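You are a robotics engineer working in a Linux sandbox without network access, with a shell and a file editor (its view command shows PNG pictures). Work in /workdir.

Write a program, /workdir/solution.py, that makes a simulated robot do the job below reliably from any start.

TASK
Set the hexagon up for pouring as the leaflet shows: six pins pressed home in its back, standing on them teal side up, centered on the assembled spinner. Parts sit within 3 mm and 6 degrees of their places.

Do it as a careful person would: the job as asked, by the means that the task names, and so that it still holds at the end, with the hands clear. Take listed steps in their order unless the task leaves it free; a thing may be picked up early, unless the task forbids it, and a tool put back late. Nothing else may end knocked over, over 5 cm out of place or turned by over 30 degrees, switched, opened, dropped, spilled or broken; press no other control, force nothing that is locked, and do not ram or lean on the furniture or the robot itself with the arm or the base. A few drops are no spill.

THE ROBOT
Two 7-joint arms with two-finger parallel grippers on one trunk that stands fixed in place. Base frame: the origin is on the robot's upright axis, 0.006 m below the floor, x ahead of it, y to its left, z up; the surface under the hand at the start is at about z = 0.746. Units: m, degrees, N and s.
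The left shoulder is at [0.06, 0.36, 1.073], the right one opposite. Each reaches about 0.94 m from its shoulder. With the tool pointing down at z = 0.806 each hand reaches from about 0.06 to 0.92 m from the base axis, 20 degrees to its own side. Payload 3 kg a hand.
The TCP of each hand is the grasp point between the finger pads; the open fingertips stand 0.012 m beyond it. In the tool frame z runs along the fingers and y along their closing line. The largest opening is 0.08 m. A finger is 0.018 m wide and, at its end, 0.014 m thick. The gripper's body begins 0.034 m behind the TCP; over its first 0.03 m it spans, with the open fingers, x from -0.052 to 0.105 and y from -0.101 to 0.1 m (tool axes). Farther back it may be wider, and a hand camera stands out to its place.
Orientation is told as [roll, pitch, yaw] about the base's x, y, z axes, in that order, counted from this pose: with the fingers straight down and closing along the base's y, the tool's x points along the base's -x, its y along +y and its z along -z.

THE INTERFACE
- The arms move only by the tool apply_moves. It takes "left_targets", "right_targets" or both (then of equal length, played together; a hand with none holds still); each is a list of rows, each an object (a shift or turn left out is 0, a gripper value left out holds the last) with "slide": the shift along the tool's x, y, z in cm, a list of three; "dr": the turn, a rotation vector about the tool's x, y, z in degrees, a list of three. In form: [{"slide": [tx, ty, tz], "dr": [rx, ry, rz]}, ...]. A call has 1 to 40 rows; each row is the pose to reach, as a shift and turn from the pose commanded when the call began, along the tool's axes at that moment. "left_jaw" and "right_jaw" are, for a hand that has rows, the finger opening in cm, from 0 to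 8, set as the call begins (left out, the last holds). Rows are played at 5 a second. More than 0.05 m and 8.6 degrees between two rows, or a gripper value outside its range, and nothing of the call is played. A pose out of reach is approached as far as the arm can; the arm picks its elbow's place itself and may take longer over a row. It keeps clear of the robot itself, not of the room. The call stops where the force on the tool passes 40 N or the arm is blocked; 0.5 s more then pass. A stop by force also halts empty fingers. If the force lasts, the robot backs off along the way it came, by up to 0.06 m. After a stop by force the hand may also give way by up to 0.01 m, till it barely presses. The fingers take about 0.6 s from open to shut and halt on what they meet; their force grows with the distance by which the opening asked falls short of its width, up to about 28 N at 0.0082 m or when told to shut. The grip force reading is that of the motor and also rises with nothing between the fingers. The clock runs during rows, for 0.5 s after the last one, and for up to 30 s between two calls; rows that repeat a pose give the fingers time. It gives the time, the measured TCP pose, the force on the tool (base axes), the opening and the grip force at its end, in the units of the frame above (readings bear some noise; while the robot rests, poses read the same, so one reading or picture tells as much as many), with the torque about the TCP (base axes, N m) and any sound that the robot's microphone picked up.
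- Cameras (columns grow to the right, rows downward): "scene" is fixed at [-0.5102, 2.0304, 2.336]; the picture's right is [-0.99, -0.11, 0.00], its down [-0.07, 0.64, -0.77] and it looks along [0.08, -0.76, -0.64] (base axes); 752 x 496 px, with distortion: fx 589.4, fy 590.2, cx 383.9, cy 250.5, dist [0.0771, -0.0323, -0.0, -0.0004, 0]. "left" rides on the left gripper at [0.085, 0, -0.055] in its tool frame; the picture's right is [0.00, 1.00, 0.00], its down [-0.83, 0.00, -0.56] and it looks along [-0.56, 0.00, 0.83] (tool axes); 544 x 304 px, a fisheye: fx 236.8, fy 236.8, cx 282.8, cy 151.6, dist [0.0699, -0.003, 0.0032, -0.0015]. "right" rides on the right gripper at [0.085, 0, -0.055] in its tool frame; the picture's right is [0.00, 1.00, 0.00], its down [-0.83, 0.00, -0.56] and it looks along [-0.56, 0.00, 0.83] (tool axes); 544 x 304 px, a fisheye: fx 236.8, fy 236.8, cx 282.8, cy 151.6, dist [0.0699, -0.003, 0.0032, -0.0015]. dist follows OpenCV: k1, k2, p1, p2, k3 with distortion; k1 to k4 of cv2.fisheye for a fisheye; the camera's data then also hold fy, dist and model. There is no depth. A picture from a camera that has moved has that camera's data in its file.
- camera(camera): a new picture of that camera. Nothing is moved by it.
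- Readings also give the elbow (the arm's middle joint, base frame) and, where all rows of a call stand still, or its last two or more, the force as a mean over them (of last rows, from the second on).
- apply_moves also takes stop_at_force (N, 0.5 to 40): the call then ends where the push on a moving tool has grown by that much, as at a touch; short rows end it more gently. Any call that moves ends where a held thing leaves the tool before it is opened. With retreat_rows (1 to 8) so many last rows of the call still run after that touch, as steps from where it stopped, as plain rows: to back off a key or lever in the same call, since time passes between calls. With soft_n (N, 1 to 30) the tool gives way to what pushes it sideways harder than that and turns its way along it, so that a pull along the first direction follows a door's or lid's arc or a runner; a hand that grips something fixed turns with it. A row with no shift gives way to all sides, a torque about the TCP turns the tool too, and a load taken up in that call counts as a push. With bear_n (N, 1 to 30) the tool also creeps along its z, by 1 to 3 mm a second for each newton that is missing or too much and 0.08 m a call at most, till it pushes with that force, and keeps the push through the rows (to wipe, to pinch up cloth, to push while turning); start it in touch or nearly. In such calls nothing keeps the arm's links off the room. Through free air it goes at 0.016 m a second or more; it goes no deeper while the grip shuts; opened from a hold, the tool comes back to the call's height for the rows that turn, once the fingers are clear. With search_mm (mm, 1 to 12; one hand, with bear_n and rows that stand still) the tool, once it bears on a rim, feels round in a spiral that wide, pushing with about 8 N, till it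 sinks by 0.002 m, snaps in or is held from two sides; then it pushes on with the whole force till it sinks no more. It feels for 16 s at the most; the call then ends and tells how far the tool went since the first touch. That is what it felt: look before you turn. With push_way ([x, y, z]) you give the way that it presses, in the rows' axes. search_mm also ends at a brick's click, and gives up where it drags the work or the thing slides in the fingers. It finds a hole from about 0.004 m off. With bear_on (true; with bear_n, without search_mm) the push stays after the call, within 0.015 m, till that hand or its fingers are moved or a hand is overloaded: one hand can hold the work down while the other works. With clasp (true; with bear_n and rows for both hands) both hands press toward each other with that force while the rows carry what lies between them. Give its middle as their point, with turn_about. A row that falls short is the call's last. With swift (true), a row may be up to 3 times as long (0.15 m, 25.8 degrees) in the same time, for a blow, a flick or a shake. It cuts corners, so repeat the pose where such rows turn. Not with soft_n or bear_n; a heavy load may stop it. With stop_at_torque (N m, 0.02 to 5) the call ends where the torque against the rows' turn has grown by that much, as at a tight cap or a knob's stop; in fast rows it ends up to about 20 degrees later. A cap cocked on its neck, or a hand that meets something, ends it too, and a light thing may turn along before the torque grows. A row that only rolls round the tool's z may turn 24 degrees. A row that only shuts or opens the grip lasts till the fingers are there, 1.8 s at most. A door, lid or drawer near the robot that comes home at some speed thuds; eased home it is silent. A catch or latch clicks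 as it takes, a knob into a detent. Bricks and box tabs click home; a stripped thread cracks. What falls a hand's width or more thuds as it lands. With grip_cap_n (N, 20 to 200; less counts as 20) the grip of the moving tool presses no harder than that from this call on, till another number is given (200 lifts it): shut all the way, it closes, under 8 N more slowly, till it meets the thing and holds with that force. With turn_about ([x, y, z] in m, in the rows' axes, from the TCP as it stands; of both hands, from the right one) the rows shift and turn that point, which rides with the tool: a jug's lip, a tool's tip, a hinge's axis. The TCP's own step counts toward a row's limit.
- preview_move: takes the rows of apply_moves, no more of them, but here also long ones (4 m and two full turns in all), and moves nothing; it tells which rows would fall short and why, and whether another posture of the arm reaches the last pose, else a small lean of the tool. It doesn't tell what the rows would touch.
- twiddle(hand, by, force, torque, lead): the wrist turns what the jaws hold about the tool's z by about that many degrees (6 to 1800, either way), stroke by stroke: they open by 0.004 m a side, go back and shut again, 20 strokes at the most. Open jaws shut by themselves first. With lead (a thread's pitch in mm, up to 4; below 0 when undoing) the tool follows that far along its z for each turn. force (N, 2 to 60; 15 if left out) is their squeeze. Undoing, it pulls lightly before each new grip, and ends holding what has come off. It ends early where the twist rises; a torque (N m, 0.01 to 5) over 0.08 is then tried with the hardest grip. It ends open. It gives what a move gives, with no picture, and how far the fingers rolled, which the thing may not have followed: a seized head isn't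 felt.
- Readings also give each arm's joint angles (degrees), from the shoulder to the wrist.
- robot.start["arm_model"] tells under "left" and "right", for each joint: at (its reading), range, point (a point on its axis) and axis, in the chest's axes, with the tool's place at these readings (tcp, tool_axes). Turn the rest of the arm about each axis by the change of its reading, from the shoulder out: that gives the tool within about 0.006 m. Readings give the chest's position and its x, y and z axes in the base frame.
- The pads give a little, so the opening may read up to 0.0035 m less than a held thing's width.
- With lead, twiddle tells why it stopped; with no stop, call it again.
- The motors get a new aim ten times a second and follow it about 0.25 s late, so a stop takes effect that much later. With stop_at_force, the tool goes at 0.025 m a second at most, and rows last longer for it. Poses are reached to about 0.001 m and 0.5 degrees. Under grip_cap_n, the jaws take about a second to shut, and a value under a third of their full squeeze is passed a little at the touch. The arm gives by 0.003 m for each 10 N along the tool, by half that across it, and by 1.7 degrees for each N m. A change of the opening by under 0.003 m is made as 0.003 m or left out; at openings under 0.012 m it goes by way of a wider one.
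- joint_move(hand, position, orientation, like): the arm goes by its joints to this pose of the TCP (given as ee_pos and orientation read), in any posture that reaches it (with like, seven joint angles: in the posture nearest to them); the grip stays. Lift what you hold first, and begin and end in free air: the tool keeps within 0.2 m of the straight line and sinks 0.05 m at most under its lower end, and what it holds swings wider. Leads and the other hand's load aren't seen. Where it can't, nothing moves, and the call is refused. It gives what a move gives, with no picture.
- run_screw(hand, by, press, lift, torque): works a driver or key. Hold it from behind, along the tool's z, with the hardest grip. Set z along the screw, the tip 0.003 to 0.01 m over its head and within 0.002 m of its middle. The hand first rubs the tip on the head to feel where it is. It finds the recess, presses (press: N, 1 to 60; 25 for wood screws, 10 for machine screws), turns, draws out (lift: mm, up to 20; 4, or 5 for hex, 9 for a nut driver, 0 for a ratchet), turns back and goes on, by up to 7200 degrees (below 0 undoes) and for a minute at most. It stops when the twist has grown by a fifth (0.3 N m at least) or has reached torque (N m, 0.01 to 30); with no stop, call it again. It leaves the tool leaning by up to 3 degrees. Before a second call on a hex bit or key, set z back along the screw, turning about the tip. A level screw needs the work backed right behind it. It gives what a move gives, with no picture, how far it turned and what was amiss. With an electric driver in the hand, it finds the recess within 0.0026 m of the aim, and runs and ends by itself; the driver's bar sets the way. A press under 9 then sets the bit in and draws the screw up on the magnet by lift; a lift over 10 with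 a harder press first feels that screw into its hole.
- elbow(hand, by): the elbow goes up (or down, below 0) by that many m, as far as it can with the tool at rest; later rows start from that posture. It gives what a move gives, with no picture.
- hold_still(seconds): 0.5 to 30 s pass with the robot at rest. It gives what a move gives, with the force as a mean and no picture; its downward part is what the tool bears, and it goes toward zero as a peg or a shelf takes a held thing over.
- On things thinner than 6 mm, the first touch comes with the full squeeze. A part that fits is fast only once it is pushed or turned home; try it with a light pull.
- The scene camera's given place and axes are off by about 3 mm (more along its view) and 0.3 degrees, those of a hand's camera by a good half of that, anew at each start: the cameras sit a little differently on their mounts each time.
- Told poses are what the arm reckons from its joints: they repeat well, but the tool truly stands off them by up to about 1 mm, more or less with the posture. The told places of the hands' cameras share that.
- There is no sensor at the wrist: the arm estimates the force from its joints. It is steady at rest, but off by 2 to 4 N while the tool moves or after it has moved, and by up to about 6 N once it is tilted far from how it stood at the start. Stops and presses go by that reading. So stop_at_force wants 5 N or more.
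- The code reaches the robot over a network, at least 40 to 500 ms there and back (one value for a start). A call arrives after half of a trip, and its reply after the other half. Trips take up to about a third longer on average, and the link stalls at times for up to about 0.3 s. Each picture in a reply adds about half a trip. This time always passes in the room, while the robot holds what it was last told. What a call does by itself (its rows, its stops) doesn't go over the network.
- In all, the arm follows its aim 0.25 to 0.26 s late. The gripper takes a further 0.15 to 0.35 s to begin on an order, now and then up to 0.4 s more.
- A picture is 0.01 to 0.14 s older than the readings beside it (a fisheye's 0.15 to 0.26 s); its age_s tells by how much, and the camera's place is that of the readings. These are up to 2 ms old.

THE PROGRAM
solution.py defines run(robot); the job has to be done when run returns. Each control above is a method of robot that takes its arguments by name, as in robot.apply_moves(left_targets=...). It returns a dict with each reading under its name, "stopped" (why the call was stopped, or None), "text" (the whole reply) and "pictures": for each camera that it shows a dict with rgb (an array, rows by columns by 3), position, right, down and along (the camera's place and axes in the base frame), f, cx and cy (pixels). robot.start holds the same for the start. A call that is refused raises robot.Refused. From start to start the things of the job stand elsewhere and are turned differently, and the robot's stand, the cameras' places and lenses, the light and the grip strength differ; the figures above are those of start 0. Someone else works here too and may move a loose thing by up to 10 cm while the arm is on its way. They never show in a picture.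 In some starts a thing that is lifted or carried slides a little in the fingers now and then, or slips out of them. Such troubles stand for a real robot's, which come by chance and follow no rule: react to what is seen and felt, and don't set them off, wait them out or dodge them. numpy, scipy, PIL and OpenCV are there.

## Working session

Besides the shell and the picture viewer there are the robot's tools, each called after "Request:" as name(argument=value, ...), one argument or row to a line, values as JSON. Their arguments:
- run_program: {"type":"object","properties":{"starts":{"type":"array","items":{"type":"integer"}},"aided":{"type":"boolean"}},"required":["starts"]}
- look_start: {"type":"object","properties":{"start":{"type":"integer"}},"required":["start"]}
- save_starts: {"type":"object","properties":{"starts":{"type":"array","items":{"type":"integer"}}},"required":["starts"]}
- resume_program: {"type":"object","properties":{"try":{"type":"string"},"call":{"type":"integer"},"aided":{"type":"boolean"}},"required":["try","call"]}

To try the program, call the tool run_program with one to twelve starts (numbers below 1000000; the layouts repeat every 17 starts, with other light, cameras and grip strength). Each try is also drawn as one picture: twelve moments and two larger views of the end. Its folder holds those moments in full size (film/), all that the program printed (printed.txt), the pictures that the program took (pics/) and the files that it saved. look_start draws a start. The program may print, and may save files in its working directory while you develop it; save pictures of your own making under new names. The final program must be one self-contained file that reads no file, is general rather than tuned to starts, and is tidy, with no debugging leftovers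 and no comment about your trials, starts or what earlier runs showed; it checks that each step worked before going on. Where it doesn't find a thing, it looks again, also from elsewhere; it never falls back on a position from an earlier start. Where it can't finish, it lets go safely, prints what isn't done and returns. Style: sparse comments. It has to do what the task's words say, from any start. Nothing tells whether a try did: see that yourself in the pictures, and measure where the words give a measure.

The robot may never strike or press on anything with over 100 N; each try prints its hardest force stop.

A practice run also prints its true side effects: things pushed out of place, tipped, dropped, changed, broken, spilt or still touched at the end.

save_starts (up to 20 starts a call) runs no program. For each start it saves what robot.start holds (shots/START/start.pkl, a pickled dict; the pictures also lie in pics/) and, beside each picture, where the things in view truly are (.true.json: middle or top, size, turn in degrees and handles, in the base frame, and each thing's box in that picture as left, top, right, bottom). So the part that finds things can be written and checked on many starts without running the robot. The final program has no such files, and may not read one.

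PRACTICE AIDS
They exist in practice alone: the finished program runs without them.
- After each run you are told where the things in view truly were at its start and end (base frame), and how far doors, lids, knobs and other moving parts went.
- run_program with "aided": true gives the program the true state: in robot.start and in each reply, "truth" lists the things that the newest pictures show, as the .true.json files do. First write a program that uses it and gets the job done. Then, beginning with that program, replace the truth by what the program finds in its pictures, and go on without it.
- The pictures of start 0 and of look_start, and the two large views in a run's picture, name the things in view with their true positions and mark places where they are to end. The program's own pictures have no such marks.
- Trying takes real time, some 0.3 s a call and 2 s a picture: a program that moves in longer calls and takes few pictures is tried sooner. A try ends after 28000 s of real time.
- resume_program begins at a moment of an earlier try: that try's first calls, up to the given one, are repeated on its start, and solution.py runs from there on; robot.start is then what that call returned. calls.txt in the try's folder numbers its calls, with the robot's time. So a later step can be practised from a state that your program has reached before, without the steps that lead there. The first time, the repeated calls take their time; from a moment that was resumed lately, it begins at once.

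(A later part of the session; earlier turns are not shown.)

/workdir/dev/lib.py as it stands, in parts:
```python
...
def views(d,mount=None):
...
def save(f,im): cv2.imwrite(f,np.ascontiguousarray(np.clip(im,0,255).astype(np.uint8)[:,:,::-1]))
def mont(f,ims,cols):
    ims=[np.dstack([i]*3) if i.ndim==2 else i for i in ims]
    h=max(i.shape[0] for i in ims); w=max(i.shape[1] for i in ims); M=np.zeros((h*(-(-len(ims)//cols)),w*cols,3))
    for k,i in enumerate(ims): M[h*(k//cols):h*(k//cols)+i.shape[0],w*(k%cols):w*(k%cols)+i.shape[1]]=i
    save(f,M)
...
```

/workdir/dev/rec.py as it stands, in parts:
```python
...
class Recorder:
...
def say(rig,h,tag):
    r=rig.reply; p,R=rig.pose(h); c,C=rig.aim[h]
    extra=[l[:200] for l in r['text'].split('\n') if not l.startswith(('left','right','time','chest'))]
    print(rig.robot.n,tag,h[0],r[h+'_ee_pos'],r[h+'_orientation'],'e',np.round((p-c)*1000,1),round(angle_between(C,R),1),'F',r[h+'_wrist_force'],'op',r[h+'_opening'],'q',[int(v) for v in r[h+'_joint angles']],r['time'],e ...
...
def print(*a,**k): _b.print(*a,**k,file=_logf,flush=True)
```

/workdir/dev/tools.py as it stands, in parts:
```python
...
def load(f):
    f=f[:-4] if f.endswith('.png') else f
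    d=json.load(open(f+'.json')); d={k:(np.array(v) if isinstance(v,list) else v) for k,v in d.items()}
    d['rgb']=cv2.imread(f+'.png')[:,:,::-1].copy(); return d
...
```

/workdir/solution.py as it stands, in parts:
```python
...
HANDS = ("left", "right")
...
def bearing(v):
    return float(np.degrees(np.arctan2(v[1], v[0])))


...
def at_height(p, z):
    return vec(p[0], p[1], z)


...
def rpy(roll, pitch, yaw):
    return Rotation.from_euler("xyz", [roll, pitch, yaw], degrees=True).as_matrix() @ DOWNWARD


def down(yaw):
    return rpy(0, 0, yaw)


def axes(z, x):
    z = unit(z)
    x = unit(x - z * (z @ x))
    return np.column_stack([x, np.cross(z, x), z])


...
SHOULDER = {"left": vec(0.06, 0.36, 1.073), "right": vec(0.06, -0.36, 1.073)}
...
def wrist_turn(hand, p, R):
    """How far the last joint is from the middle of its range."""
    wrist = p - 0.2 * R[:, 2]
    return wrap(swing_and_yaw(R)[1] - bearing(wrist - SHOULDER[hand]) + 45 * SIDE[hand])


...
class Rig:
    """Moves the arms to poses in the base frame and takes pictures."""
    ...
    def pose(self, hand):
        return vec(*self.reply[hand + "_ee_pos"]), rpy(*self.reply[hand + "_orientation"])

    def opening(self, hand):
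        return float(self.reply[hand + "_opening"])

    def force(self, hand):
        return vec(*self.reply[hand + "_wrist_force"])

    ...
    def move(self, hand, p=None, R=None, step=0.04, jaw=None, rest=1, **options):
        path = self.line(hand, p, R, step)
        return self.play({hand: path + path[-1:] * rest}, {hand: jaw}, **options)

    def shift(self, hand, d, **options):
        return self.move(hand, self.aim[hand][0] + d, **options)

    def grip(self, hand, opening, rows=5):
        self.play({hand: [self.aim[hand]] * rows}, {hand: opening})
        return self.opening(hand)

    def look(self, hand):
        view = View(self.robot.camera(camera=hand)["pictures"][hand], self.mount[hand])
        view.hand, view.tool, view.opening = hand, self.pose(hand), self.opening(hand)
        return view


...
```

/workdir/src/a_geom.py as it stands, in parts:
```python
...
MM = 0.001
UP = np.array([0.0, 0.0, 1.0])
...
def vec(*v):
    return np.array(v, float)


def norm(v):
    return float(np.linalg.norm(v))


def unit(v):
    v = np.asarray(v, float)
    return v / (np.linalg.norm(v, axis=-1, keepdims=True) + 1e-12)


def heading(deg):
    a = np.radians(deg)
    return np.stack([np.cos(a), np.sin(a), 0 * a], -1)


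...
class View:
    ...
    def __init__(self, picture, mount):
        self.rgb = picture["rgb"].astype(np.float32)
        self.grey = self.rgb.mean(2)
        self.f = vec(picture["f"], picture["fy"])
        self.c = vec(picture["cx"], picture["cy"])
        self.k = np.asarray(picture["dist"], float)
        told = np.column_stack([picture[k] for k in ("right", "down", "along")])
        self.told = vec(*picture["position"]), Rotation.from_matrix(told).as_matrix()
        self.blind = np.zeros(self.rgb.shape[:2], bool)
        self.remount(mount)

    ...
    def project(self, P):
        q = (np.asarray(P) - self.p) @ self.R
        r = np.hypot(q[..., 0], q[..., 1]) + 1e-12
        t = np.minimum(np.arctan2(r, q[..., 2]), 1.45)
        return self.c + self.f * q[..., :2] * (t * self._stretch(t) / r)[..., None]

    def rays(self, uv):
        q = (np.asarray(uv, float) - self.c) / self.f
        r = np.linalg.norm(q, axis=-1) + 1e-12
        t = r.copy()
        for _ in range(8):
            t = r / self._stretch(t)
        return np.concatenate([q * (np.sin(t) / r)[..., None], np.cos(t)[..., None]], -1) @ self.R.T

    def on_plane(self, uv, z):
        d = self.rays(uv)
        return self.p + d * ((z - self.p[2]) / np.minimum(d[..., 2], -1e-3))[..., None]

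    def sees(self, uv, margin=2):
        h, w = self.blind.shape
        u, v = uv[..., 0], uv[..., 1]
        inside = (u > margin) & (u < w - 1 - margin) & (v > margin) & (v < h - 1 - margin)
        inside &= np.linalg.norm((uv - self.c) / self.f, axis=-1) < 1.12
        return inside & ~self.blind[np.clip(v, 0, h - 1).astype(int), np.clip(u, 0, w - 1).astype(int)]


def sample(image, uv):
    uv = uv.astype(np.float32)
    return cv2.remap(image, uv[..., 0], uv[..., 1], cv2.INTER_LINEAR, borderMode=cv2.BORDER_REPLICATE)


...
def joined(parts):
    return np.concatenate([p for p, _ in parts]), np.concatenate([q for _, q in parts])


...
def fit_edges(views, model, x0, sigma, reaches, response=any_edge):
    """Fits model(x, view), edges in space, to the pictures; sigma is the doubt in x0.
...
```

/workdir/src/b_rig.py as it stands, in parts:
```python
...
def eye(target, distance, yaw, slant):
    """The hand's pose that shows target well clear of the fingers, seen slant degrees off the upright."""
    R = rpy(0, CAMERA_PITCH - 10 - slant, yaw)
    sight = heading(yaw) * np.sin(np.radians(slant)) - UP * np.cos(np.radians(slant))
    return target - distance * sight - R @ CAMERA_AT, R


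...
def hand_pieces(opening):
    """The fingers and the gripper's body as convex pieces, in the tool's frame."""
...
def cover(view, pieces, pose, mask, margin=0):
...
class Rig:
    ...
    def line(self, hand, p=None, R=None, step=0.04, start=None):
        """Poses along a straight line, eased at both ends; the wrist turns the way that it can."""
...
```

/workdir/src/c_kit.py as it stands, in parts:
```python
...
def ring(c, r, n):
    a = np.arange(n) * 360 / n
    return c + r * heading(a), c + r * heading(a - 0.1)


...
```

View /workdir/m.png

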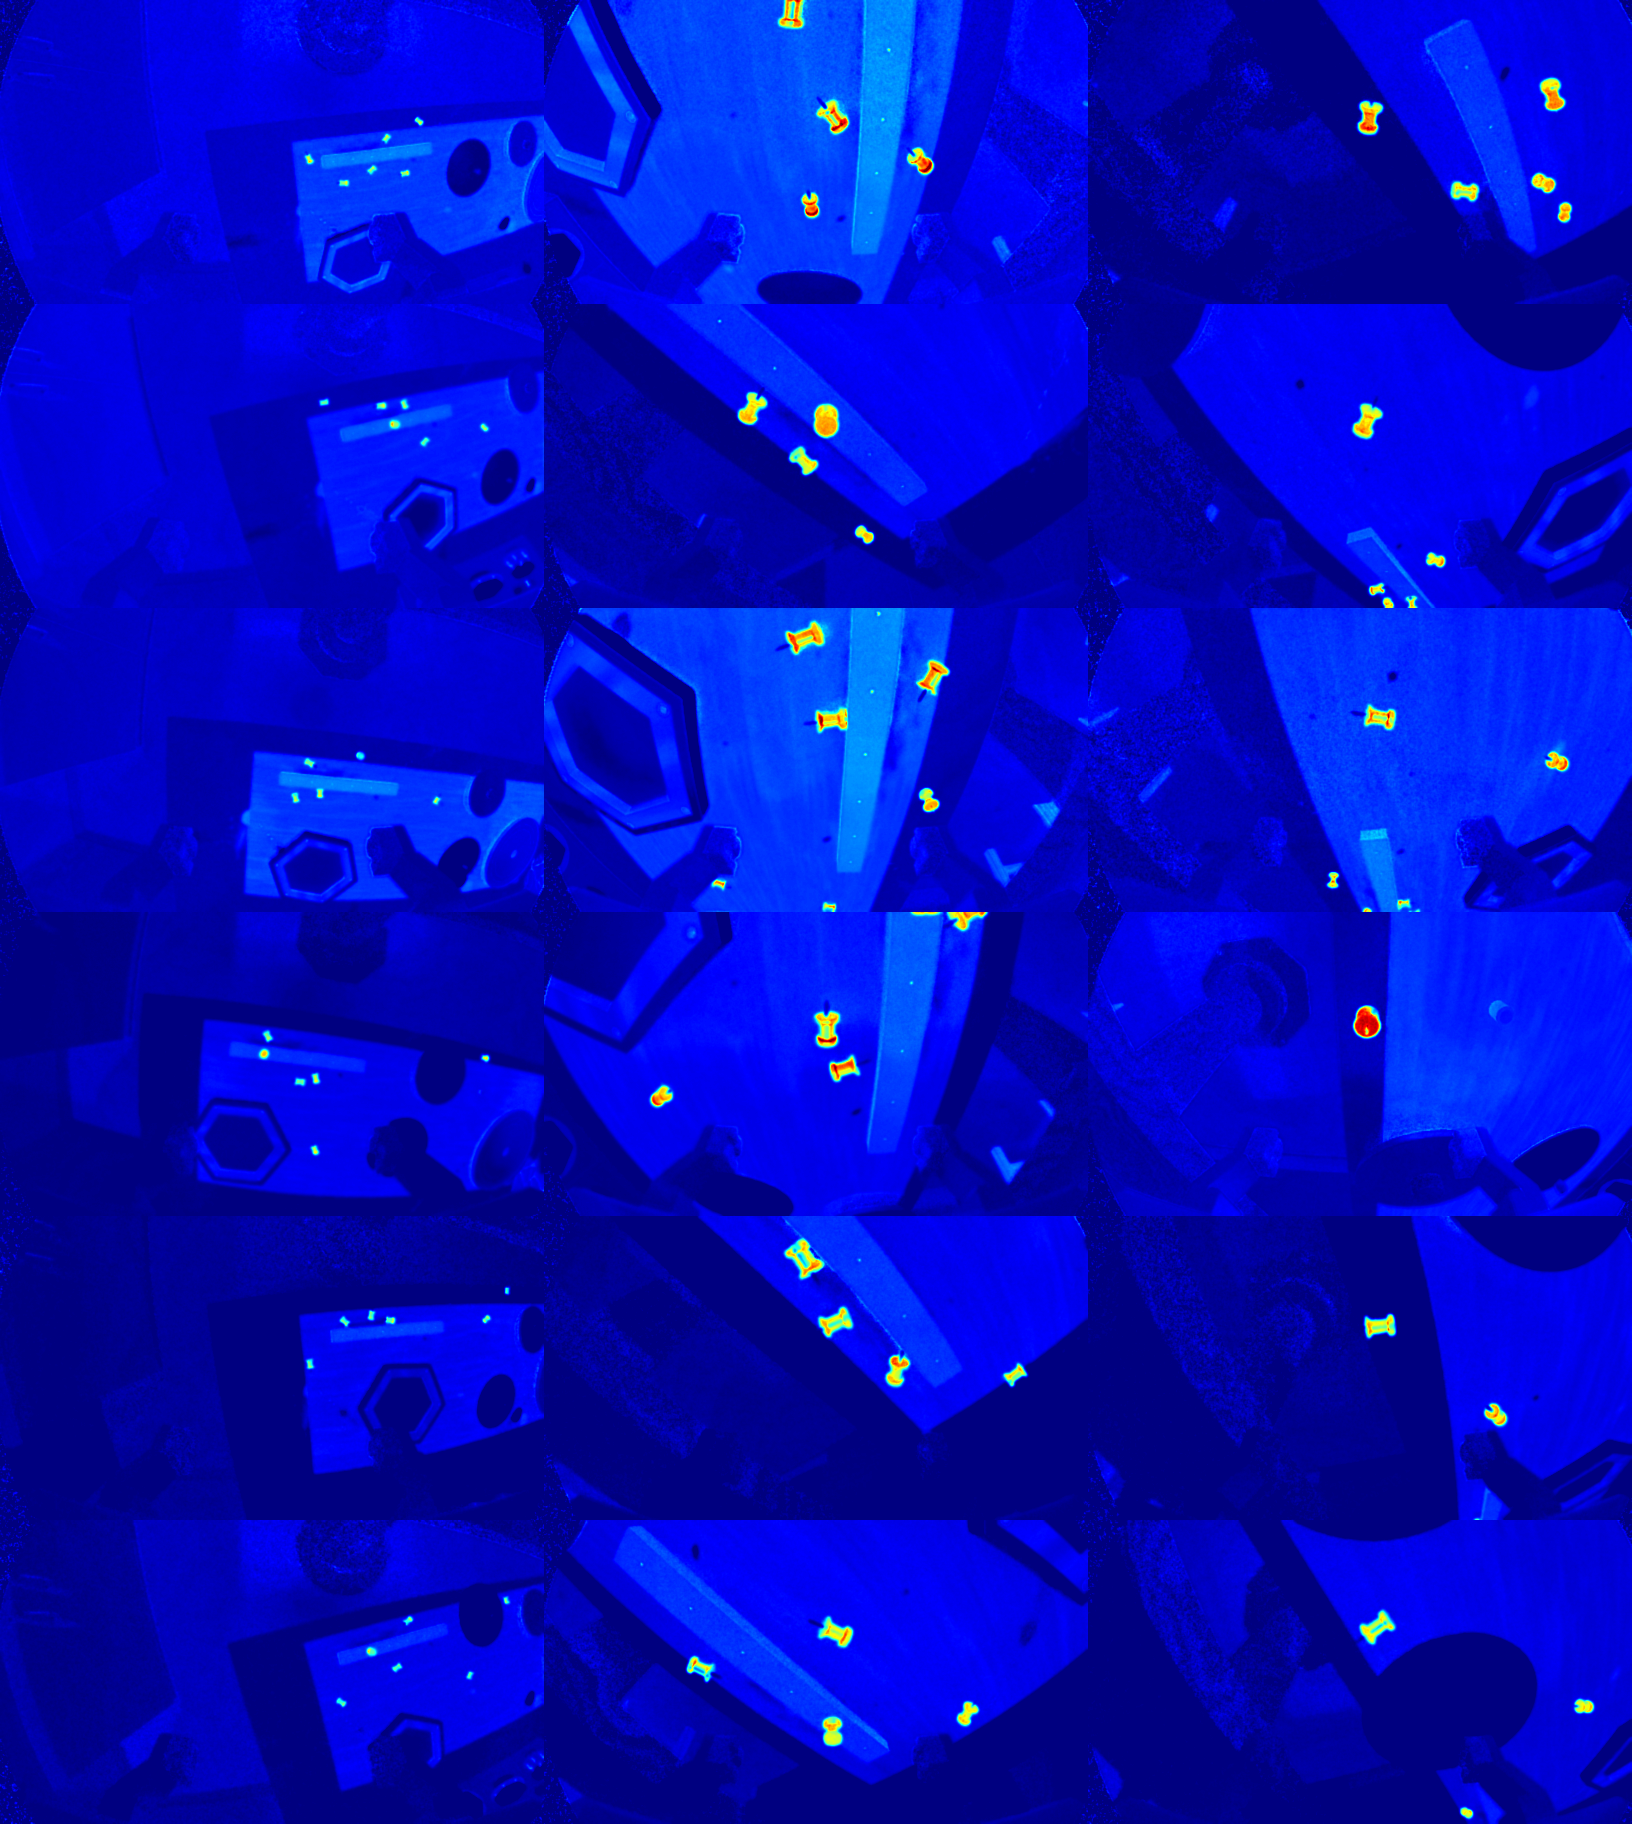

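```bash
cd /workdir && python3 - <<'EOF'
s=open('/workdir/src/a_geom.py').read()
s=s.replace('''        self.f = vec(picture["f"]''','''        soft = cv2.GaussianBlur(self.rgb, (0, 0), 0.6) + 6
        self.red = np.log(soft[..., 0] / soft[..., 1])
        self.f = vec(picture["f"]''')
open('/workdir/src/a_geom.py','w').write(s)
EOF
cat > src/d_pins.py <<'EOF'


# ---------------------------------------------------------------- finding pins

HEAD, NEEDLE, PIN_R = 16.0, 8.0, 7.0
PIN_PROFILE = [(0, 6.5), (3.3, 6.5), (3.3, 4.0), (11.5, 4.0), (15, PIN_R), (HEAD, PIN_R)]


def distance_table(profile):
    """Signed distance to the head's surface, over the length from its top (-20 to 36) and the radius."""
    grid = np.stack(np.meshgrid(np.arange(-20, 36, 0.1), np.arange(0, 30, 0.1)), -1)
    points = np.array([(0, 0)] + profile + [(profile[-1][0], 0)], float)
    gap = np.inf
    for a, b in zip(points, points[1:]):
        t = np.clip((grid - a) @ (b - a) / norm(b - a) ** 2, 0, 1)
        gap = np.minimum(gap, np.linalg.norm(grid - a - t[..., None] * (b - a), axis=-1))
    inside = grid[..., 1] < np.interp(grid[..., 0], *np.array(profile).T, left=0, right=0)
    return np.where(inside, -gap, gap).astype(np.float32)


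PIN_TABLE = distance_table(PIN_PROFILE)


class Pin:
    """c is the middle of the head; n points along the needle."""

    def __init__(self, c, n, scale, miss=0.0):
        self.c, self.n, self.scale, self.miss = np.asarray(c, float), unit(n), scale, miss

    def at(self, mm):
        """The point on the axis so far from the head's top."""
        return self.c + self.n * (mm - HEAD / 2) * MM * self.scale

    def silhouette(self, origin, rays, soft, bloat=0.0):
        w = (origin + rays * (rays @ (self.c - origin))[:, None] - self.c) / (MM * self.scale)
        t = np.arange(-10.5, 10.6, 0.7)
        a = (w @ self.n)[:, None] + (rays @ self.n)[:, None] * t
        r = np.sqrt(np.maximum((w * w).sum(1)[:, None] + t * t - a * a, 0))
        gap = sample(PIN_TABLE, np.stack([a + HEAD / 2 + 20, r], -1) * 10).min(1)
        return 0.5 - 0.5 * np.tanh((gap - bloat) / soft)


def red_above_ground(view, size):
    """How much redder a picture is than the ground around things of up to size pixels."""
    disc = cv2.getStructuringElement(cv2.MORPH_ELLIPSE, (int(size) | 1,) * 2)
    return view.red - cv2.morphologyEx(cv2.blur(view.red, (3, 3)), cv2.MORPH_OPEN, disc)


def red_spots(view, z):
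    """Rays to the pin-sized red spots of a picture, for pins at about the height z."""
    lift = red_above_ground(view, np.clip(22 * MM * view.f[0] / (view.p[2] - z), 11, 51))
    count, labels, stats, middles = cv2.connectedComponentsWithStats(((lift > 0.22) & ~view.blind).astype(np.uint8))
    spots = []
    for i in range(1, count):
        place = view.on_plane(middles[i], z)
        area = stats[i, 4] * (norm(place - view.p) / view.f[0] / MM) ** 2
        if 50 < area < 900 and stats[i, 4] > 8 and view.sees(middles[i], 4) and norm(place - view.p) < 0.7 \
                and lift[labels == i].max() > 0.33 and np.median(view.rgb[labels == i, 0]) > 25:
            spots.append(place)
    return spots


class Patch:
    """The part of a picture around a pin, as rays and how red each is from 0 to 1."""

    def __init__(self, view, c, radius=15 * MM):
        pixel = norm(c - view.p) / view.f[0]
        reach = int(radius / pixel)
        uv = np.mgrid[-reach:reach + 1, -reach:reach + 1].reshape(2, -1).T
        uv = uv[(np.linalg.norm(uv, axis=1) <= reach) & (uv.sum(1) % 2 == 0)] + np.round(view.project(c)).astype(int)
        self.uv = uv[view.sees(uv, 0)]
        red = view.red[self.uv[:, 1], self.uv[:, 0]] if len(self.uv) > 50 else np.zeros(len(self.uv))
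        self.shows_pin = len(red) > 50 and np.percentile(red, 95) - np.percentile(red, 35) > 0.3
        if self.shows_pin:
            middle = (np.percentile(red, 95) + np.percentile(red, 35)) / 2
            ground, pin = np.percentile(red[red < middle], 70), np.percentile(red[red > middle], 35)
            self.share = np.clip((red - ground) / (pin - ground), 0, 1)
        self.origin, self.rays, self.soft = view.p, view.rays(self.uv), 1.1 * pixel / MM

    def middle(self):
        return unit(self.share ** 2 @ self.rays)

    def errors(self, pin, bloat=0.0):
        return pin.silhouette(self.origin, self.rays, self.soft, bloat) - self.share


def refine_pin(patches, pin, sigma, rounds=8):
    """Fits a pin to its red silhouettes; sigma holds the doubts in its place (x, y, z) and in its direction."""
    side = unit(np.cross(pin.n, UP + vec(1e-3, 2e-3, 0)))
    sigma = np.r_[sigma, 0.2]

    def varied(y):
        x = y * sigma
        return Pin(pin.c + x[:3], pin.n + x[3] * side + x[4] * np.cross(side, pin.n), pin.scale), x[5]

    def errors(y):
        return np.concatenate([p.errors(*varied(y)) for p in patches])

    y = np.zeros(6)
    steps = vec(0.1 * MM, 0.1 * MM, 0.1 * MM, 0.015, 0.015, 0.1) / sigma
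    for _ in range(rounds):
        r = errors(y)
        J = np.column_stack([(errors(y + d) - r) / d.sum() for d in np.diag(steps)])
        w = 6 / (1 + (r / 0.5) ** 2)
        dy = np.linalg.solve(J.T @ (J * w[:, None]) + np.eye(6), J.T @ (w * r) + y)
        y -= dy
        if np.abs(dy / steps).max() < 0.3:
            break
    best = varied(y)[0]
    best.miss = float((errors(y) ** 2).sum() / sum(p.share.sum() for p in patches))
    return best


def needle_shows(views, pin):
    """How much less red it is where the needle would be than beside it."""
    total = 0.0
    for view in views:
        along = np.array([pin.at(a) for a in np.arange(HEAD + 1, HEAD + NEEDLE - 1.5, 0.5)])
        side = unit(np.cross(pin.n, pin.c - view.p)) * 2 * MM
        red = sample(view.red, view.project(np.stack([along, along + side, along - side])))
        total += np.clip(np.minimum(red[1], red[2]) - red[0], -0.1, 0.3).mean()
    return total / len(views)


def crossing(origins, rays, near, weight=0.02):
    """The point nearest to some lines, drawn a little toward near."""
    across = [np.eye(3) - np.outer(d, d) for d in rays]
    return np.linalg.solve(sum(across) + weight ** 2 * np.eye(3),
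                           sum(A @ o for A, o in zip(across, origins)) + weight ** 2 * near)


def find_pin(views, near, scale):
    """The pin near a point, however it lies, from pictures taken from different places."""
    c = near
    for radius in (20 * MM, 15 * MM, 15 * MM):
        patches = [Patch(v, c, radius) for v in views]
        if not all(p.shows_pin for p in patches):
            return None
        c = crossing([p.origin for p in patches], [p.middle() for p in patches], c)
    ways = [UP, -UP] + [heading(a) + UP * rise for rise in (0, 0.8, -0.8) for a in range(0, 360, 40 if rise else 20)]
    ways.sort(key=lambda n: sum((p.errors(Pin(c, n, scale)) ** 2).sum() for p in patches))
    sigma = [3 * MM] * 3 + [0.5] * 2
    fits = [refine_pin(patches, Pin(c, n, scale), sigma, 5) for n in ways[:3]]
    best = min(fits, key=lambda pin: pin.miss)
    fits = [refine_pin(patches, Pin(best.c, sign * best.n, scale), sigma) for sign in (1, -1)]
    return min(fits, key=lambda pin: pin.miss - 0.3 * needle_shows(views, pin))
EOF
cat > dev/t6.py <<'EOF'
exec(open('/workdir/dev/lib.py').read())
M=pickle.load(open('dev/mounts.pkl','rb'))
ims=[]; D=[]
for d in M:
    V=views(d,M[d])[12:]; k=M[d]['hex'][4]
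    for vs in zip(V[::2],V[1::2]):
        ts=[t for t in vs[0].truth if t['name']=='jumbo pin']
        if not ts: continue
        t=min(ts,key=lambda t:norm(vs[0].project(vec(*t['centre']))-[283,110])); c=vec(*t['centre'])
        if max(norm(v.project(c)-[283,110]) for v in vs)>40: continue
        t0=time.time(); p=find_pin(vs,c+np.random.randn(3)*0.002,k)
        if p is None: print(d,'none'); continue
        P=[Patch(v,p.c) for v in vs]; q=refine_pin(P,Pin(p.c,-p.n,k),[3*MM]*3+[.5]*2)
        print(d[-7:],(p.at(12)-c)*1000,'tilt',t['tilt'],round(np.degrees(np.arccos(-p.n[2])),1),'miss %.3f %.3f needle %.2f %.2f'%(p.miss,q.miss,needle_shows(vs,p),needle_shows(vs,q)),round(time.time()-t0,2))
        D.append((P,p,t))
for P,p,t in D:
    for x in P: x.__class__=Patch
pickle.dump([([x.__dict__ for x in P],p.__dict__,t) for P,p,t in D],open('dev/pins.pkl','wb'))
EOF
python3 dev/t6.py
```

```text
_start0 [ 0.295 -0.109 -0.307] tilt 92 101.5 miss 0.060 0.060 needle 0.01 -0.01 0.27
_start0 [0.467 0.088 0.859] tilt 92 93.6 miss 0.026 0.032 needle 0.01 -0.02 0.27
_start0 [0.079 0.759 5.923] tilt 0 179.0 miss 0.015 0.009 needle -0.01 -0.06 0.19
_start0 [ 0.414  0.046 -1.301] tilt 92 94.1 miss 0.035 0.049 needle 0.06 -0.03 0.28
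_start0 [ 0.548 -0.309 -0.148] tilt 92 87.5 miss 0.040 0.046 needle 0.12 -0.02 0.26
_start0 [ 0.055  0.466 -0.351] tilt 92 93.9 miss 0.043 0.052 needle 0.12 -0.02 0.24
start18 [ 0.713  0.937 -1.409] tilt 92 91.0 miss 0.043 0.056 needle 0.14 -0.01 0.31
start18 [-1.035  1.263 -0.745] tilt 92 93.5 miss 0.028 0.040 needle 0.11 -0.01 0.25
start18 [-0.956  0.371  0.226] tilt 92 96.5 miss 0.056 0.065 needle 0.13 -0.02 0.27
start18 [-1.278  0.887 -0.008] tilt 92 95.1 miss 0.043 0.051 needle 0.13 -0.04 0.29
start18 [-0.918  1.494 -0.359] tilt 92 92.6 miss 0.038 0.051 needle 0.16 -0.03 0.22
start18 [-0.844  0.1   -1.183] tilt 92 94.9 miss 0.035 0.039 needle 0.05 -0.04 0.28
start20 [-0.841 -0.626  0.851] tilt 92 98.4 miss 0.025 0.033 needle 0.05 -0.02 0.34
start20 [-0.292 -0.063 -1.676] tilt 92 92.6 miss 0.022 0.027 needle 0.01 -0.01 0.26
start20 [-0.591 -0.877  6.095] tilt 0 179.4 miss 0.013 0.006 needle -0.02 -0.06 0.23
start20 [-0.898 -0.095 -0.355] tilt 92 88.8 miss 0.027 0.039 needle 0.17 -0.04 0.27
start20 [ 0.256 -0.655 -0.833] tilt 92 92.3 miss 0.024 0.037 needle 0.11 -0.03 0.31
start20 [-0.735  0.026 -0.107] tilt 92 92.5 miss 0.026 0.030 needle 0.12 -0.02 0.26
start26 [-0.167 -1.053 -1.912] tilt 92 91.7 miss 0.038 0.048 needle 0.10 -0.03 0.26
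start26 [ 0.436 -1.39  -0.868] tilt 92 90.8 miss 0.042 0.059 needle 0.11 -0.03 0.25
start26 [ 0.369 -0.913 -0.035] tilt 92 98.4 miss 0.099 0.102 needle 0.05 0.01 0.3
start26 [-0.064 -0.641  0.439] tilt 180 178.1 miss 0.030 0.042 needle 0.14 -0.04 0.27
start26 [ 1.164 -1.216 -0.421] tilt 92 91.3 miss 0.029 0.040 needle 0.16 -0.02 0.3
start26 [ 0.854 -0.302 -1.714] tilt 92 93.6 miss 0.030 0.043 needle 0.20 0.00 0.26
start27 [-0.952  0.398 -0.971] tilt 92 94.4 miss 0.033 0.043 needle 0.07 -0.03 0.27
start27 [-0.754  0.353 -0.226] tilt 92 93.2 miss 0.037 0.044 needle 0.08 -0.02 0.26
start27 [ 0.795  0.582 -0.685] tilt 92 95.9 miss 0.056 0.069 needle -0.04 -0.01 0.25
start27 [ 0.788  1.198 -0.067] tilt 92 96.2 miss 0.031 0.043 needle 0.21 -0.03 0.29
start27 [ 0.12   0.825 -0.073] tilt 92 93.9 miss 0.041 0.051 needle 0.17 -0.04 0.28
start29 [-0.434 -0.092  5.154] tilt 0 179.4 miss 0.013 0.006 needle -0.04 -0.08 0.24
start29 [-0.279 -0.574 -1.397] tilt 92 91.5 miss 0.035 0.043 needle 0.06 -0.03 0.27
start29 [-0.344  0.09  -0.191] tilt 92 95.7 miss 0.043 0.052 needle 0.11 -0.02 0.26
start29 [ 0.888  0.181 -1.591] tilt 92 91.1 miss 0.061 0.072 needle 0.07 -0.02 0.26
start29 [ 0.346  0.123 -1.529] tilt 92 94.5 miss 0.028 0.040 needle 0.17 -0.03 0.27
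start29 [ 0.294  0.607 -0.694] tilt 180 178.3 miss 0.023 0.037 needle 0.14 -0.09 0.28
start31 [-0.297  0.201 -0.123] tilt 92 93.5 miss 0.041 0.052 needle 0.11 -0.02 0.26
start31 [-0.334  0.901  5.23 ] tilt 0 176.9 miss 0.099 0.092 needle -0.01 -0.04 0.43
start32 [ 0.315 -0.386 -0.869] tilt 92 95.8 miss 0.024 0.032 needle 0.08 -0.02 0.28
start32 [ 1.102 -0.556 -1.844] tilt 92 94.0 miss 0.058 0.062 needle 0.01 -0.02 0.24
start32 [ 0.39   0.351 -1.647] tilt 92 92.1 miss 0.036 0.044 needle 0.07 -0.03 0.28
start32 [ 0.739  0.102 -1.442] tilt 92 96.4 miss 0.088 0.086 needle 0.03 -0.04 0.3
start32 [ 0.623 -0.8   -2.186] tilt 92 94.1 miss 0.043 0.056 needle 0.17 -0.04 0.26
start32 [ 0.182  0.071 -0.735] tilt 92 96.3 miss 0.019 0.024 needle 0.07 0.03 0.31
start33 [ 0.399 -0.212 -1.825] tilt 92 92.4 miss 0.022 0.034 needle 0.09 -0.03 0.28
start33 [ 0.233 -0.116  5.4  ] tilt 0 179.1 miss 0.013 0.006 needle -0.02 -0.10 0.24
start33 [ 1.042  0.576 -2.723] tilt 92 91.7 miss 0.028 0.042 needle 0.15 -0.04 0.28
start33 [ 0.526  0.871 -1.552] tilt 92 92.6 miss 0.029 0.036 needle 0.10 -0.04 0.27
start33 [ 1.155  0.329 -2.346] tilt 92 93.6 miss 0.019 0.030 needle 0.18 -0.02 0.25
start33 [ 0.622  0.494 -0.941] tilt 92 92.5 miss 0.023 0.030 needle 0.09 -0.01 0.26
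```

```bash
cd /workdir && cat > dev/t7.py <<'EOF'
exec(open('/workdir/dev/lib.py').read())
D=pickle.load(open('dev/pins.pkl','rb'))
def mk(cls,d): o=cls.__new__(cls); o.__dict__.update(d); return o
D=[([mk(Patch,x) for x in P],mk(Pin,p),t) for P,p,t in D if p['miss']<0.05 and t['tilt']==92]
# average share in pin coordinates, for side-on views
acc=np.zeros((60,140)); cnt=acc.copy()+1e-6
for P,p,t in D:
    for x in P:
        d=unit(p.c-x.origin)
        if abs(d@p.n)>0.2: continue
        w=(x.origin+x.rays*(x.rays@(p.c-x.origin))[:,None]-p.c)/(MM*p.scale)
        a=w@p.n+8; r=np.abs(w@unit(np.cross(d,p.n)))
        i=np.clip((r*5).astype(int),0,59); j=np.clip(((a+4)*5).astype(int),0,139)
        np.add.at(acc,(i,j),x.share); np.add.at(cnt,(i,j),1)
im=cv2.GaussianBlur(acc,(0,0),0.9)/cv2.GaussianBlur(cnt,(0,0),0.9)
im=cv2.applyColorMap((cv2.resize(im,None,fx=10,fy=10)*255).astype(np.uint8),cv2.COLORMAP_JET)[:,:,::-1].copy()
pts=np.array([((a+4)*50,r*50) for a,r in [(0,0)]+PIN_PROFILE+[(HEAD,0)]],np.int32); cv2.polylines(im,[pts],False,(0,0,0),2)
for k in range(28): cv2.line(im,(k*50,0),(k*50,600),(255,255,255),1)
for k in range(12): cv2.line(im,(0,k*50),(1400,k*50),(255,255,255),1)
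save('m.png',im)
EOF
python3 dev/t7.py
```

```text
(no output)
```

View /workdir/m.png

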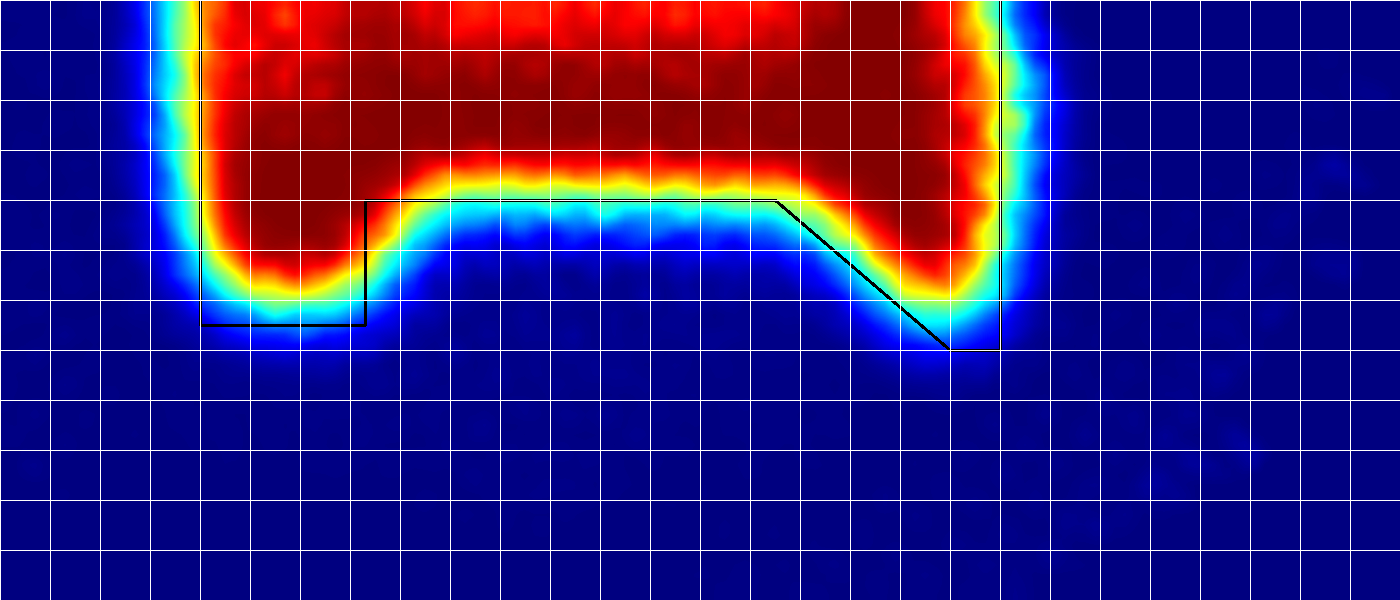

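```bash
cd /workdir && cat > dev/t8.py <<'EOF'
exec(open('/workdir/dev/lib.py').read())
D=pickle.load(open('dev/pins.pkl','rb'))
def mk(cls,d): o=cls.__new__(cls); o.__dict__.update(d); return o
D=[([mk(Patch,x) for x in P],mk(Pin,p),t) for P,p,t in D if p['miss']<0.05 and t['tilt']==92]
def prof(q): return [(q[0],q[1]),(q[2],q[3]),(q[4],q[3]),(q[5],q[6]),(q[7],q[6]),(q[8],q[9]),(q[10],q[11])]
q=np.array([0,5.5,1,6.3,3,4,3.9,11.5,15,6.6,16,6.2])
for it in range(2):
    def res(q):
        global PIN_TABLE
        PIN_TABLE=distance_table(prof(q))
        return np.concatenate([x.errors(p) for P,p,t in D for x in P]+[[50*(q[0]+q[10]-16)]])
    for j in range(3):
        r=res(q); J=np.column_stack([(res(q+0.1*d)-r)/0.1 for d in np.eye(len(q))]); q=q-np.linalg.solve(J.T@J+20*np.eye(len(q)),J.T@r)
    res(q)
    D=[(P,refine_pin(P,p,[3*MM]*3+[.5]*2),t) for P,p,t in D]
    E=np.array([[*(p.at(12)-t['centre'])*1000,np.degrees(np.arccos(-p.n[2])),p.miss] for P,p,t in D])
    print(np.round(prof(q),2).tolist(),E.mean(0),E.std(0))
EOF
time python3 dev/t8.py; grep -o '"foot_top_z": \[[^]]*\]' shots/1/pics/000_right.true.json | head -12
```

```text
[[0.25, 5.76], [1.18, 6.06], [3.17, 6.06], [4.39, 4.03], [11.65, 4.03], [14.9, 6.42], [15.74, 6.35]] [ 0.032  0.083 -0.805 93.154  0.024] [0.695 0.691 0.884 2.295 0.007]
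[[0.28, 5.76], [1.31, 6.06], [3.16, 6.06], [4.6, 4.02], [11.72, 4.02], [14.85, 6.38], [15.72, 6.43]] [ 0.032  0.08  -0.804 93.174  0.024] [0.704 0.698 0.887 2.356 0.007]
"foot_top_z": [0.738, 0.777]
"foot_top_z": [0.738, 0.778]
"foot_top_z": [0.753, 0.764]
"foot_top_z": [0.738, 0.754]
"foot_top_z": [0.729, 0.744]
"foot_top_z": [0.737, 0.751]
"foot_top_z": [0.737, 0.751]
"foot_top_z": [0.737, 0.751]
"foot_top_z": [0.737, 0.751]
"foot_top_z": [0.737, 0.751]
"foot_top_z": [0.73, 0.758]
"foot_top_z": [0.73, 0.996]
real	0m8.733s
user	0m9.114s
sys	0m0.354s
```

```bash
cd /workdir && sed -i 's/^PIN_PROFILE = .*/PIN_PROFILE = [(0.2, 5.8), (1.2, 6.1), (3.2, 6.1), (4.4, 4.0), (11.7, 4.0), (14.9, 6.4), (15.8, 6.4)]/' src/d_pins.py && cat > dev/t9.py <<'EOF'
exec(open('/workdir/dev/lib.py').read())
M=pickle.load(open('dev/mounts.pkl','rb'))
ims=[]
for d in M:
    V=views(d,M[d])[8:12]; x=M[d]['hex']
    def model(q,v): return joined([ring(x[:3]+q[0]*MM*x[4]*heading(x[3]+60*i)+UP*q[2]*MM,q[1]*MM*x[4],12) for i in range(6)])
    q,sh=fit_edges(V,model,[83,4,0],[2,1,1],(3,2,2),brighter_outside); print(d,x[4],q,sh)
    acc=0;n=0
    for v in V:
        for i in range(6):
            u=heading(x[3]+60*i); w=np.cross(UP,u); a=(np.arange(200)-99.5)*0.1*MM; A,B=np.meshgrid(a,a)
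            c=x[:3]+83*MM*x[4]*u; uv=v.project(c+A[...,None]*u+B[...,None]*w)
            if v.sees(uv).all(): acc=acc+sample(v.rgb,uv); n+=1
    ims.append(acc/n)
mont('m.png',ims,5)
EOF
python3 dev/t9.py
```

```text
runs/009_start0 0.9981234526340361 [83.378  4.381  0.162] 0.9683098591549296
runs/010_start18 0.96999971609378 [83.484  4.428  0.297] 0.9791666666666666
runs/010_start20 0.9848573370904635 [83.538  4.26   0.234] 0.9791666666666666
runs/010_start26 0.9564677758678951 [83.508  4.395  0.199] 0.9895833333333334
runs/010_start27 0.9518666466661182 [83.515  4.429  0.251] 0.9652777777777778
runs/010_start29 1.0360731224693116 [83.5    4.357  0.295] 0.9930555555555556
runs/010_start31 0.986098614854018 [83.504  4.461  0.233] 0.9930555555555556
runs/010_start32 0.9707269224470326 [83.468  4.453  0.265] 0.9756944444444444
runs/010_start33 0.993311204551935 [83.477  4.371  0.233] 0.9895833333333334
```

View /workdir/m.png

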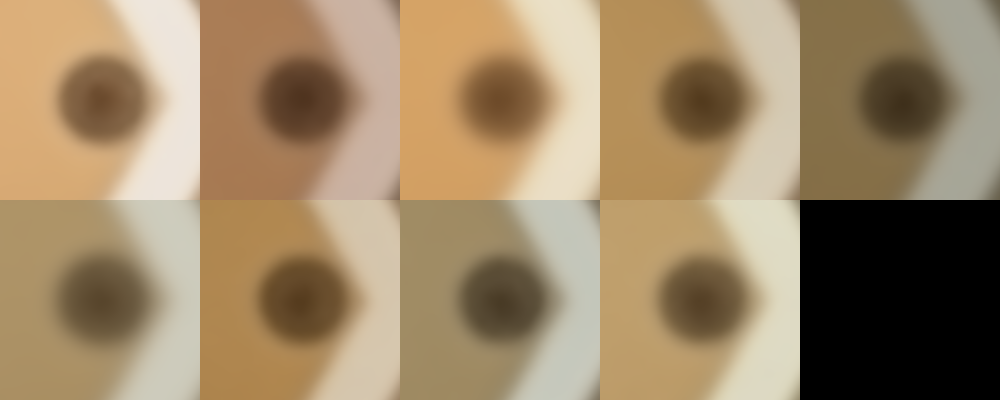

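```bash
cd /workdir && python3 - <<'EOF'
import pickle
M=pickle.load(open('dev/mounts.pkl','rb'))
print({int(k.split('start')[1]):{a:[round(float(x),6) for x in b] for a,b in v.items()} for k,v in M.items()},file=open('dev/mounts.txt','w'))
EOF
cat > dev/ex7.py <<'EOF'

PARK={'left':(vec(0.4,0.5,1.05),down(0)),'right':(vec(0.4,-0.55,1.05),down(0))}
def inhand(g,h,pin,tag):
    p,R=g.pose(h); print('   ',tag,'c',np.round((pin.c-p)@R*1000,1),'n',np.round(pin.n@R,3),'miss',round(pin.miss,3))
def tr(g,h,near):
    t=g.robot.tr('pin',near,False); p,R=g.pose(h)
    if t: print('    truth mid in',h,np.round((vec(*t['centre'])-p)@R*1000,1),'tilt',t['tilt'],t['centre'],t['foot_top_z'])
def settle(g,h,p,R,**k):
    g.move(h,p,R,**k); q,Q=g.pose(h)
    if norm(p-q)>0.0003: g.shift(h,p-q)
def run(robot):
    robot=Recorder(robot); g=Rig(robot); m=MOUNTS[18]; g.mount={h:vec(*m[h]) for h in HANDS}; X=vec(*m['hex']); k=X[4]; board=X[2]-THICK*MM*k
    g.move('right',*PARK['right'])
    jobs=[((0.539,-0.066),20,(0,0)),((0.473,-0.111),26.5,(0,0)),((0.532,-0.136),20,(2,0)),((0.555,-0.192),26.5,(0,2)),((0.504,-0.257),20,(3.2,0))]
    for i,(xy,a0,off) in enumerate(jobs):
        print('=== pin',i,a0,off)
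        c=vec(*xy,board+0.007); az=bearing(c-SHOULDER['left']); V=[]
        for dy in (0.04,-0.04):
            p,R=eye(c,0.13,0,12); g.move('left',p+[0,dy,0],R,rest=2,jaw=0.05); V.append(g.look('left'))
        pin=find_pin(V,c,k); print('pin',pin.c,pin.n,pin.miss); robot.tr('pin',c)
        n=unit(at_height(pin.n,0)); R=axes(-UP,n); p=at_height(pin.at(a0),board+0.0135)
        if abs(wrist_turn('left',p,R))>158: print('yaw'); continue
        g.move('left',p+[0,0,0.04],R,jaw=0.024)
        settle(g,'left',p+[0,0,0.018],R)
        g.shift('left',vec(0,0,-0.018),step=0.006,stop_at_force=8); say(g,'left','down'); g.look('left'); tr(g,'left',c)
        g.grip('left',0); say(g,'left','grip'); g.look('left'); tr(g,'left',c)
        g.shift('left',vec(0,0,0.1)); say(g,'left','lift')
        RA=rpy(0,-45,-90); pA=vec(0.5,-0.03,0.93); g.move('left',pA,RA); say(g,'left','show'); g.look('left'); tr(g,'left',pA)
        RB=rpy(0,-45,90); c=pA+RA@vec((8-a0)*MM*k,0,0.0065); V=[]
        g.move('right',c-RB[:,2]*0.12,RB,jaw=0.06)
        for d in (vec(0.0,0.035,-0.05),vec(0.0,-0.035,-0.05)):
            g.move('right',c+RB@d,RB,rest=2); v=g.look('right'); mask=v.blind.astype(np.uint8); cover(v,hand_pieces(g.opening('left')),g.pose('left'),mask,1); v.blind=mask>0; V.append(v)
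        pin=Pin(c,RB[:,2],k)
        for it in range(2): pin=refine_pin([Patch(v,pin.c) for v in V],pin,[3*MM]*3+[0.3]*2)
        inhand(g,'left',pin,'seen by right, in left'); tr(g,'left',c)
        RB=axes(pin.n,RB[:,0]); pB=pin.at(-3)
        settle(g,'right',pB-RB[:,2]*0.018,RB,jaw=0.024)
        g.shift('right',RB[:,2]*0.018,step=0.006); say(g,'right','at'); inhand(g,'right',pin,'before'); g.look('right'); tr(g,'right',c)
        g.grip('right',0); say(g,'right','grip'); say(g,'left','   '); g.look('right'); tr(g,'right',c)
        g.grip('left',0.03); say(g,'right','left open'); g.move('left',pA-RA[:,2]*0.08+RB[:,2]*0.02); g.move('left',vec(0.45,0.25,1.03),down(0))
        v=g.look('right'); tr(g,'right',c)
        p,R=g.pose('right'); held=refine_pin([Patch(v,pin.c)],pin,[1*MM]*3+[0.2]*2); inhand(g,'right',held,'mono')
        hole=X[:3]+83.4*MM*k*heading(X[3]+60*i); R=down(20); p=hole+UP*(HEAD+NEEDLE+3)*MM*k+vec(*off,0)*MM
        g.move('right',p+[0,0,0.06],R); settle(g,'right',p+[0,0,0.004],R); say(g,'right','over'); g.look('right'); tr(g,'right',hole); print('hole',hole)
        for j in range(6):
            g.shift('right',vec(0,0,-0.003 if j else -0.005),step=0.002); say(g,'right','in %.1f'%((g.pose('right')[0][2]-X[2])*1000))
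            if 'snap' in g.reply['text'] or g.force('right')[2]>26: break
        g.look('right'); tr(g,'right',hole); robot.tr('panel')
        g.grip('right',0.03); g.shift('right',vec(0,0,0.05)); g.look('right'); robot.tr('pin',hole)
        g.move('right',vec(0.5,-0.4,1.0),down(0)); g.move('right',*PARK['right'])
EOF
cat > dev/build.sh <<'EOF'
cd /workdir; (cat src/*.py dev/rec.py; echo -n "MOUNTS="; cat dev/mounts.txt; cat dev/$1.py) > solution.py
EOF
sh dev/build.sh ex7
```

```text
(no output)
```

Request:
run_program(
  starts=[18],
  aided=true,
)

```text
start 18: the program crashed; ended at 46 s after 23 calls; force stops 0; side effects: none; picture: runs/011_start18/film.png
truly, at the start (base frame, m): spinner foot middle [0.532, 0.108, 0.757], turned 16.0 degrees; small turntable disc middle [0.473, 0.274, 0.758], turned -83.0 degrees; round drip platter middle [0.591, 0.434, 0.758], turned -83.0 degrees; small hexagon panel middle [0.735, -0.141, 0.746], turned -8.0 degrees; jumbo pin middle [0.437, -0.032, 0.737], turned 158.0 degrees; jumbo pin middle [0.539, -0.066, 0.744], turned 100.0 degrees; jumbo pin middle [0.473, -0.111, 0.744], turned 143.0 degrees; jumbo pin middle [0.532, -0.136, 0.744], turned 130.0 degrees; jumbo pin middle [0.555, -0.192, 0.744], turned 87.0 degrees; jumbo pin middle [0.504, -0.257, 0.744], turned 26.0 degrees; spinner kit board middle [0.588, 0.142, 0.744], turned -83.0 degrees
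truly, at the end (base frame, m): spinner foot middle [0.532, 0.108, 0.757], turned 16.0 degrees; small turntable disc middle [0.473, 0.274, 0.758], turned -83.0 degrees; round drip platter middle [0.591, 0.434, 0.758], turned -83.0 degrees; small hexagon panel middle [0.735, -0.141, 0.746], turned -8.0 degrees; jumbo pin middle [0.437, -0.032, 0.737], turned 158.0 degrees; jumbo pin middle [0.538, -0.066, 0.744], turned -180.0 degrees; jumbo pin middle [0.473, -0.109, 0.744], turned 63.0 degrees; jumbo pin middle [0.531, -0.137, 0.744], turned -149.0 degrees; jumbo pin middle [0.553, -0.192, 0.744], turned 167.0 degrees; jumbo pin middle [0.504, -0.256, 0.744], turned 107.0 degrees; spinner kit board middle [0.588, 0.142, 0.744], turned -83.0 degrees
Traceback (most recent call last):
  File "solution.py", line 651, in run
    for it in range(2): pin=refine_pin([Patch(v,pin.c) for v in V],pin,[3*MM]*3+[0.3]*2)
                            ~~~~~~~~~~^^^^^^^^^^^^^^^^^^^^^^^^^^^^^^^^^^^^^^^^^^^^^^^^^^
  File "solution.py", line 537, in refine_pin
    r = errors(y)
  File "solution.py", line 532, in errors
    return np.concatenate([p.errors(*varied(y)) for p in patches])
                           ~~~~~~~~^^^^^^^^^^^^
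  File "solution.py", line 519, in errors
    return pin.silhouette(self.origin, self.rays, self.soft, bloat) - self.share
                                                                      ^^^^^^^^^^
AttributeError: 'Patch' object has no attribute 'share'
```

```bash
cd /workdir && cut -c1-210 runs/011_start18/log.txt | sed -E 's/ q \[[^]]*\]//' | head -130
```

```text
=== pin 0 20 (0, 0)
pin [ 0.53709665 -0.06204675  0.74488532] [ 0.15473512 -0.98487577  0.07795359] 0.02007649526421201
   TRUTH pin [0.539, -0.066, 0.744] 100.0 92 [0.737, 0.751]
yaw
=== pin 1 26.5 (0, 0)
pin [ 0.46876722 -0.10833209  0.7439193 ] [ 0.79949063 -0.59909362  0.04360704] 0.04758698484822891
   TRUTH pin [0.473, -0.111, 0.744] 143.0 92 [0.737, 0.751]
12 stopped: stopped in row 5 (left hand): the force on the tool changed by as much as was asked; the commanded pose now lies on the row's line, as far along as the tool got
12 down l [0.4832, -0.1188, 0.7615] [0.0, 0.0, 143.2] e [0. 0. 0.] 0.0 F [0.7, -0.4, 1.2] op 0.0241 24.9 ["stopped in row 5 (left hand): the force on the tool changed by as muc
    truth mid in left [-14.   -1.7  17.5] tilt 92 [0.473, -0.109, 0.744] [0.736, 0.752]
14 grip l [0.4833, -0.1188, 0.7615] [0.0, 0.0, 143.2] e [0.1 0.  0. ] 0.0 F [1.1, -0.7, 0.1] op 0.0 27.5 
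    truth mid in left [-14.1  -1.7  17.5] tilt 92 [0.473, -0.109, 0.744] [0.736, 0.752]
16 lift l [0.4829, -0.1189, 0.8608] [0.0, 0.0, 143.2] e [-0.3 -0.1 -0.7] 0.0 F [2.0, 0.5, -0.5] op 0.0 29.7 
17 show l [0.5001, -0.0301, 0.9302] [0.0, -44.8, -90.0] e [ 0.1 -0.1  0.2] 0.2 F [0.5, -0.2, -0.4] op 0.0 35.9 
    truth mid in left [105.7  37.9 157.4] tilt 92 [0.538, -0.066, 0.744] [0.736, 0.752]
```

```bash
cd /workdir && python3 - <<'EOF'
s=open('dev/ex7.py').read()
s=s.replace("m=MOUNTS[18];","S=26 if robot.tr('foot')['centre'][0]>0.6 else 33; m=MOUNTS[S];")
a=s.index("    jobs="); b=s.index("    for i,(xy")
s=s[:a]+"""    jobs={26:[((0.568,0.017),20,(0,0)),((0.69,-0.044),26.5,(2,0)),((0.553,-0.232),20,(0,2))],33:[((0.495,0.099),26.5,(0,0)),((0.482,-0.083),20,(3.2,0)),((0.551,-0.189),20,(0,3.2))]}[S]
"""+s[b:]
s=s.replace("say(g,'left','down');","say(g,'left','down')\n        if g.reply['stopped']: g.shift('left',vec(0,0,0.1)); continue\n       ")
s=s.replace("g.look('left'); tr(g,'left',c)\n        g.grip('left',0)","g.look('left'); tr(g,'left',c)\n        g.grip('left',0)")
s=s.replace("g.move('right',*PARK['right'])\n    jobs","g.move('right',*PARK['right'])\n    jobs")
open('dev/ex7.py','w').write(s)
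EOF
sh dev/build.sh ex7; python3 -m py_compile solution.py
```

```text
(no output)
```

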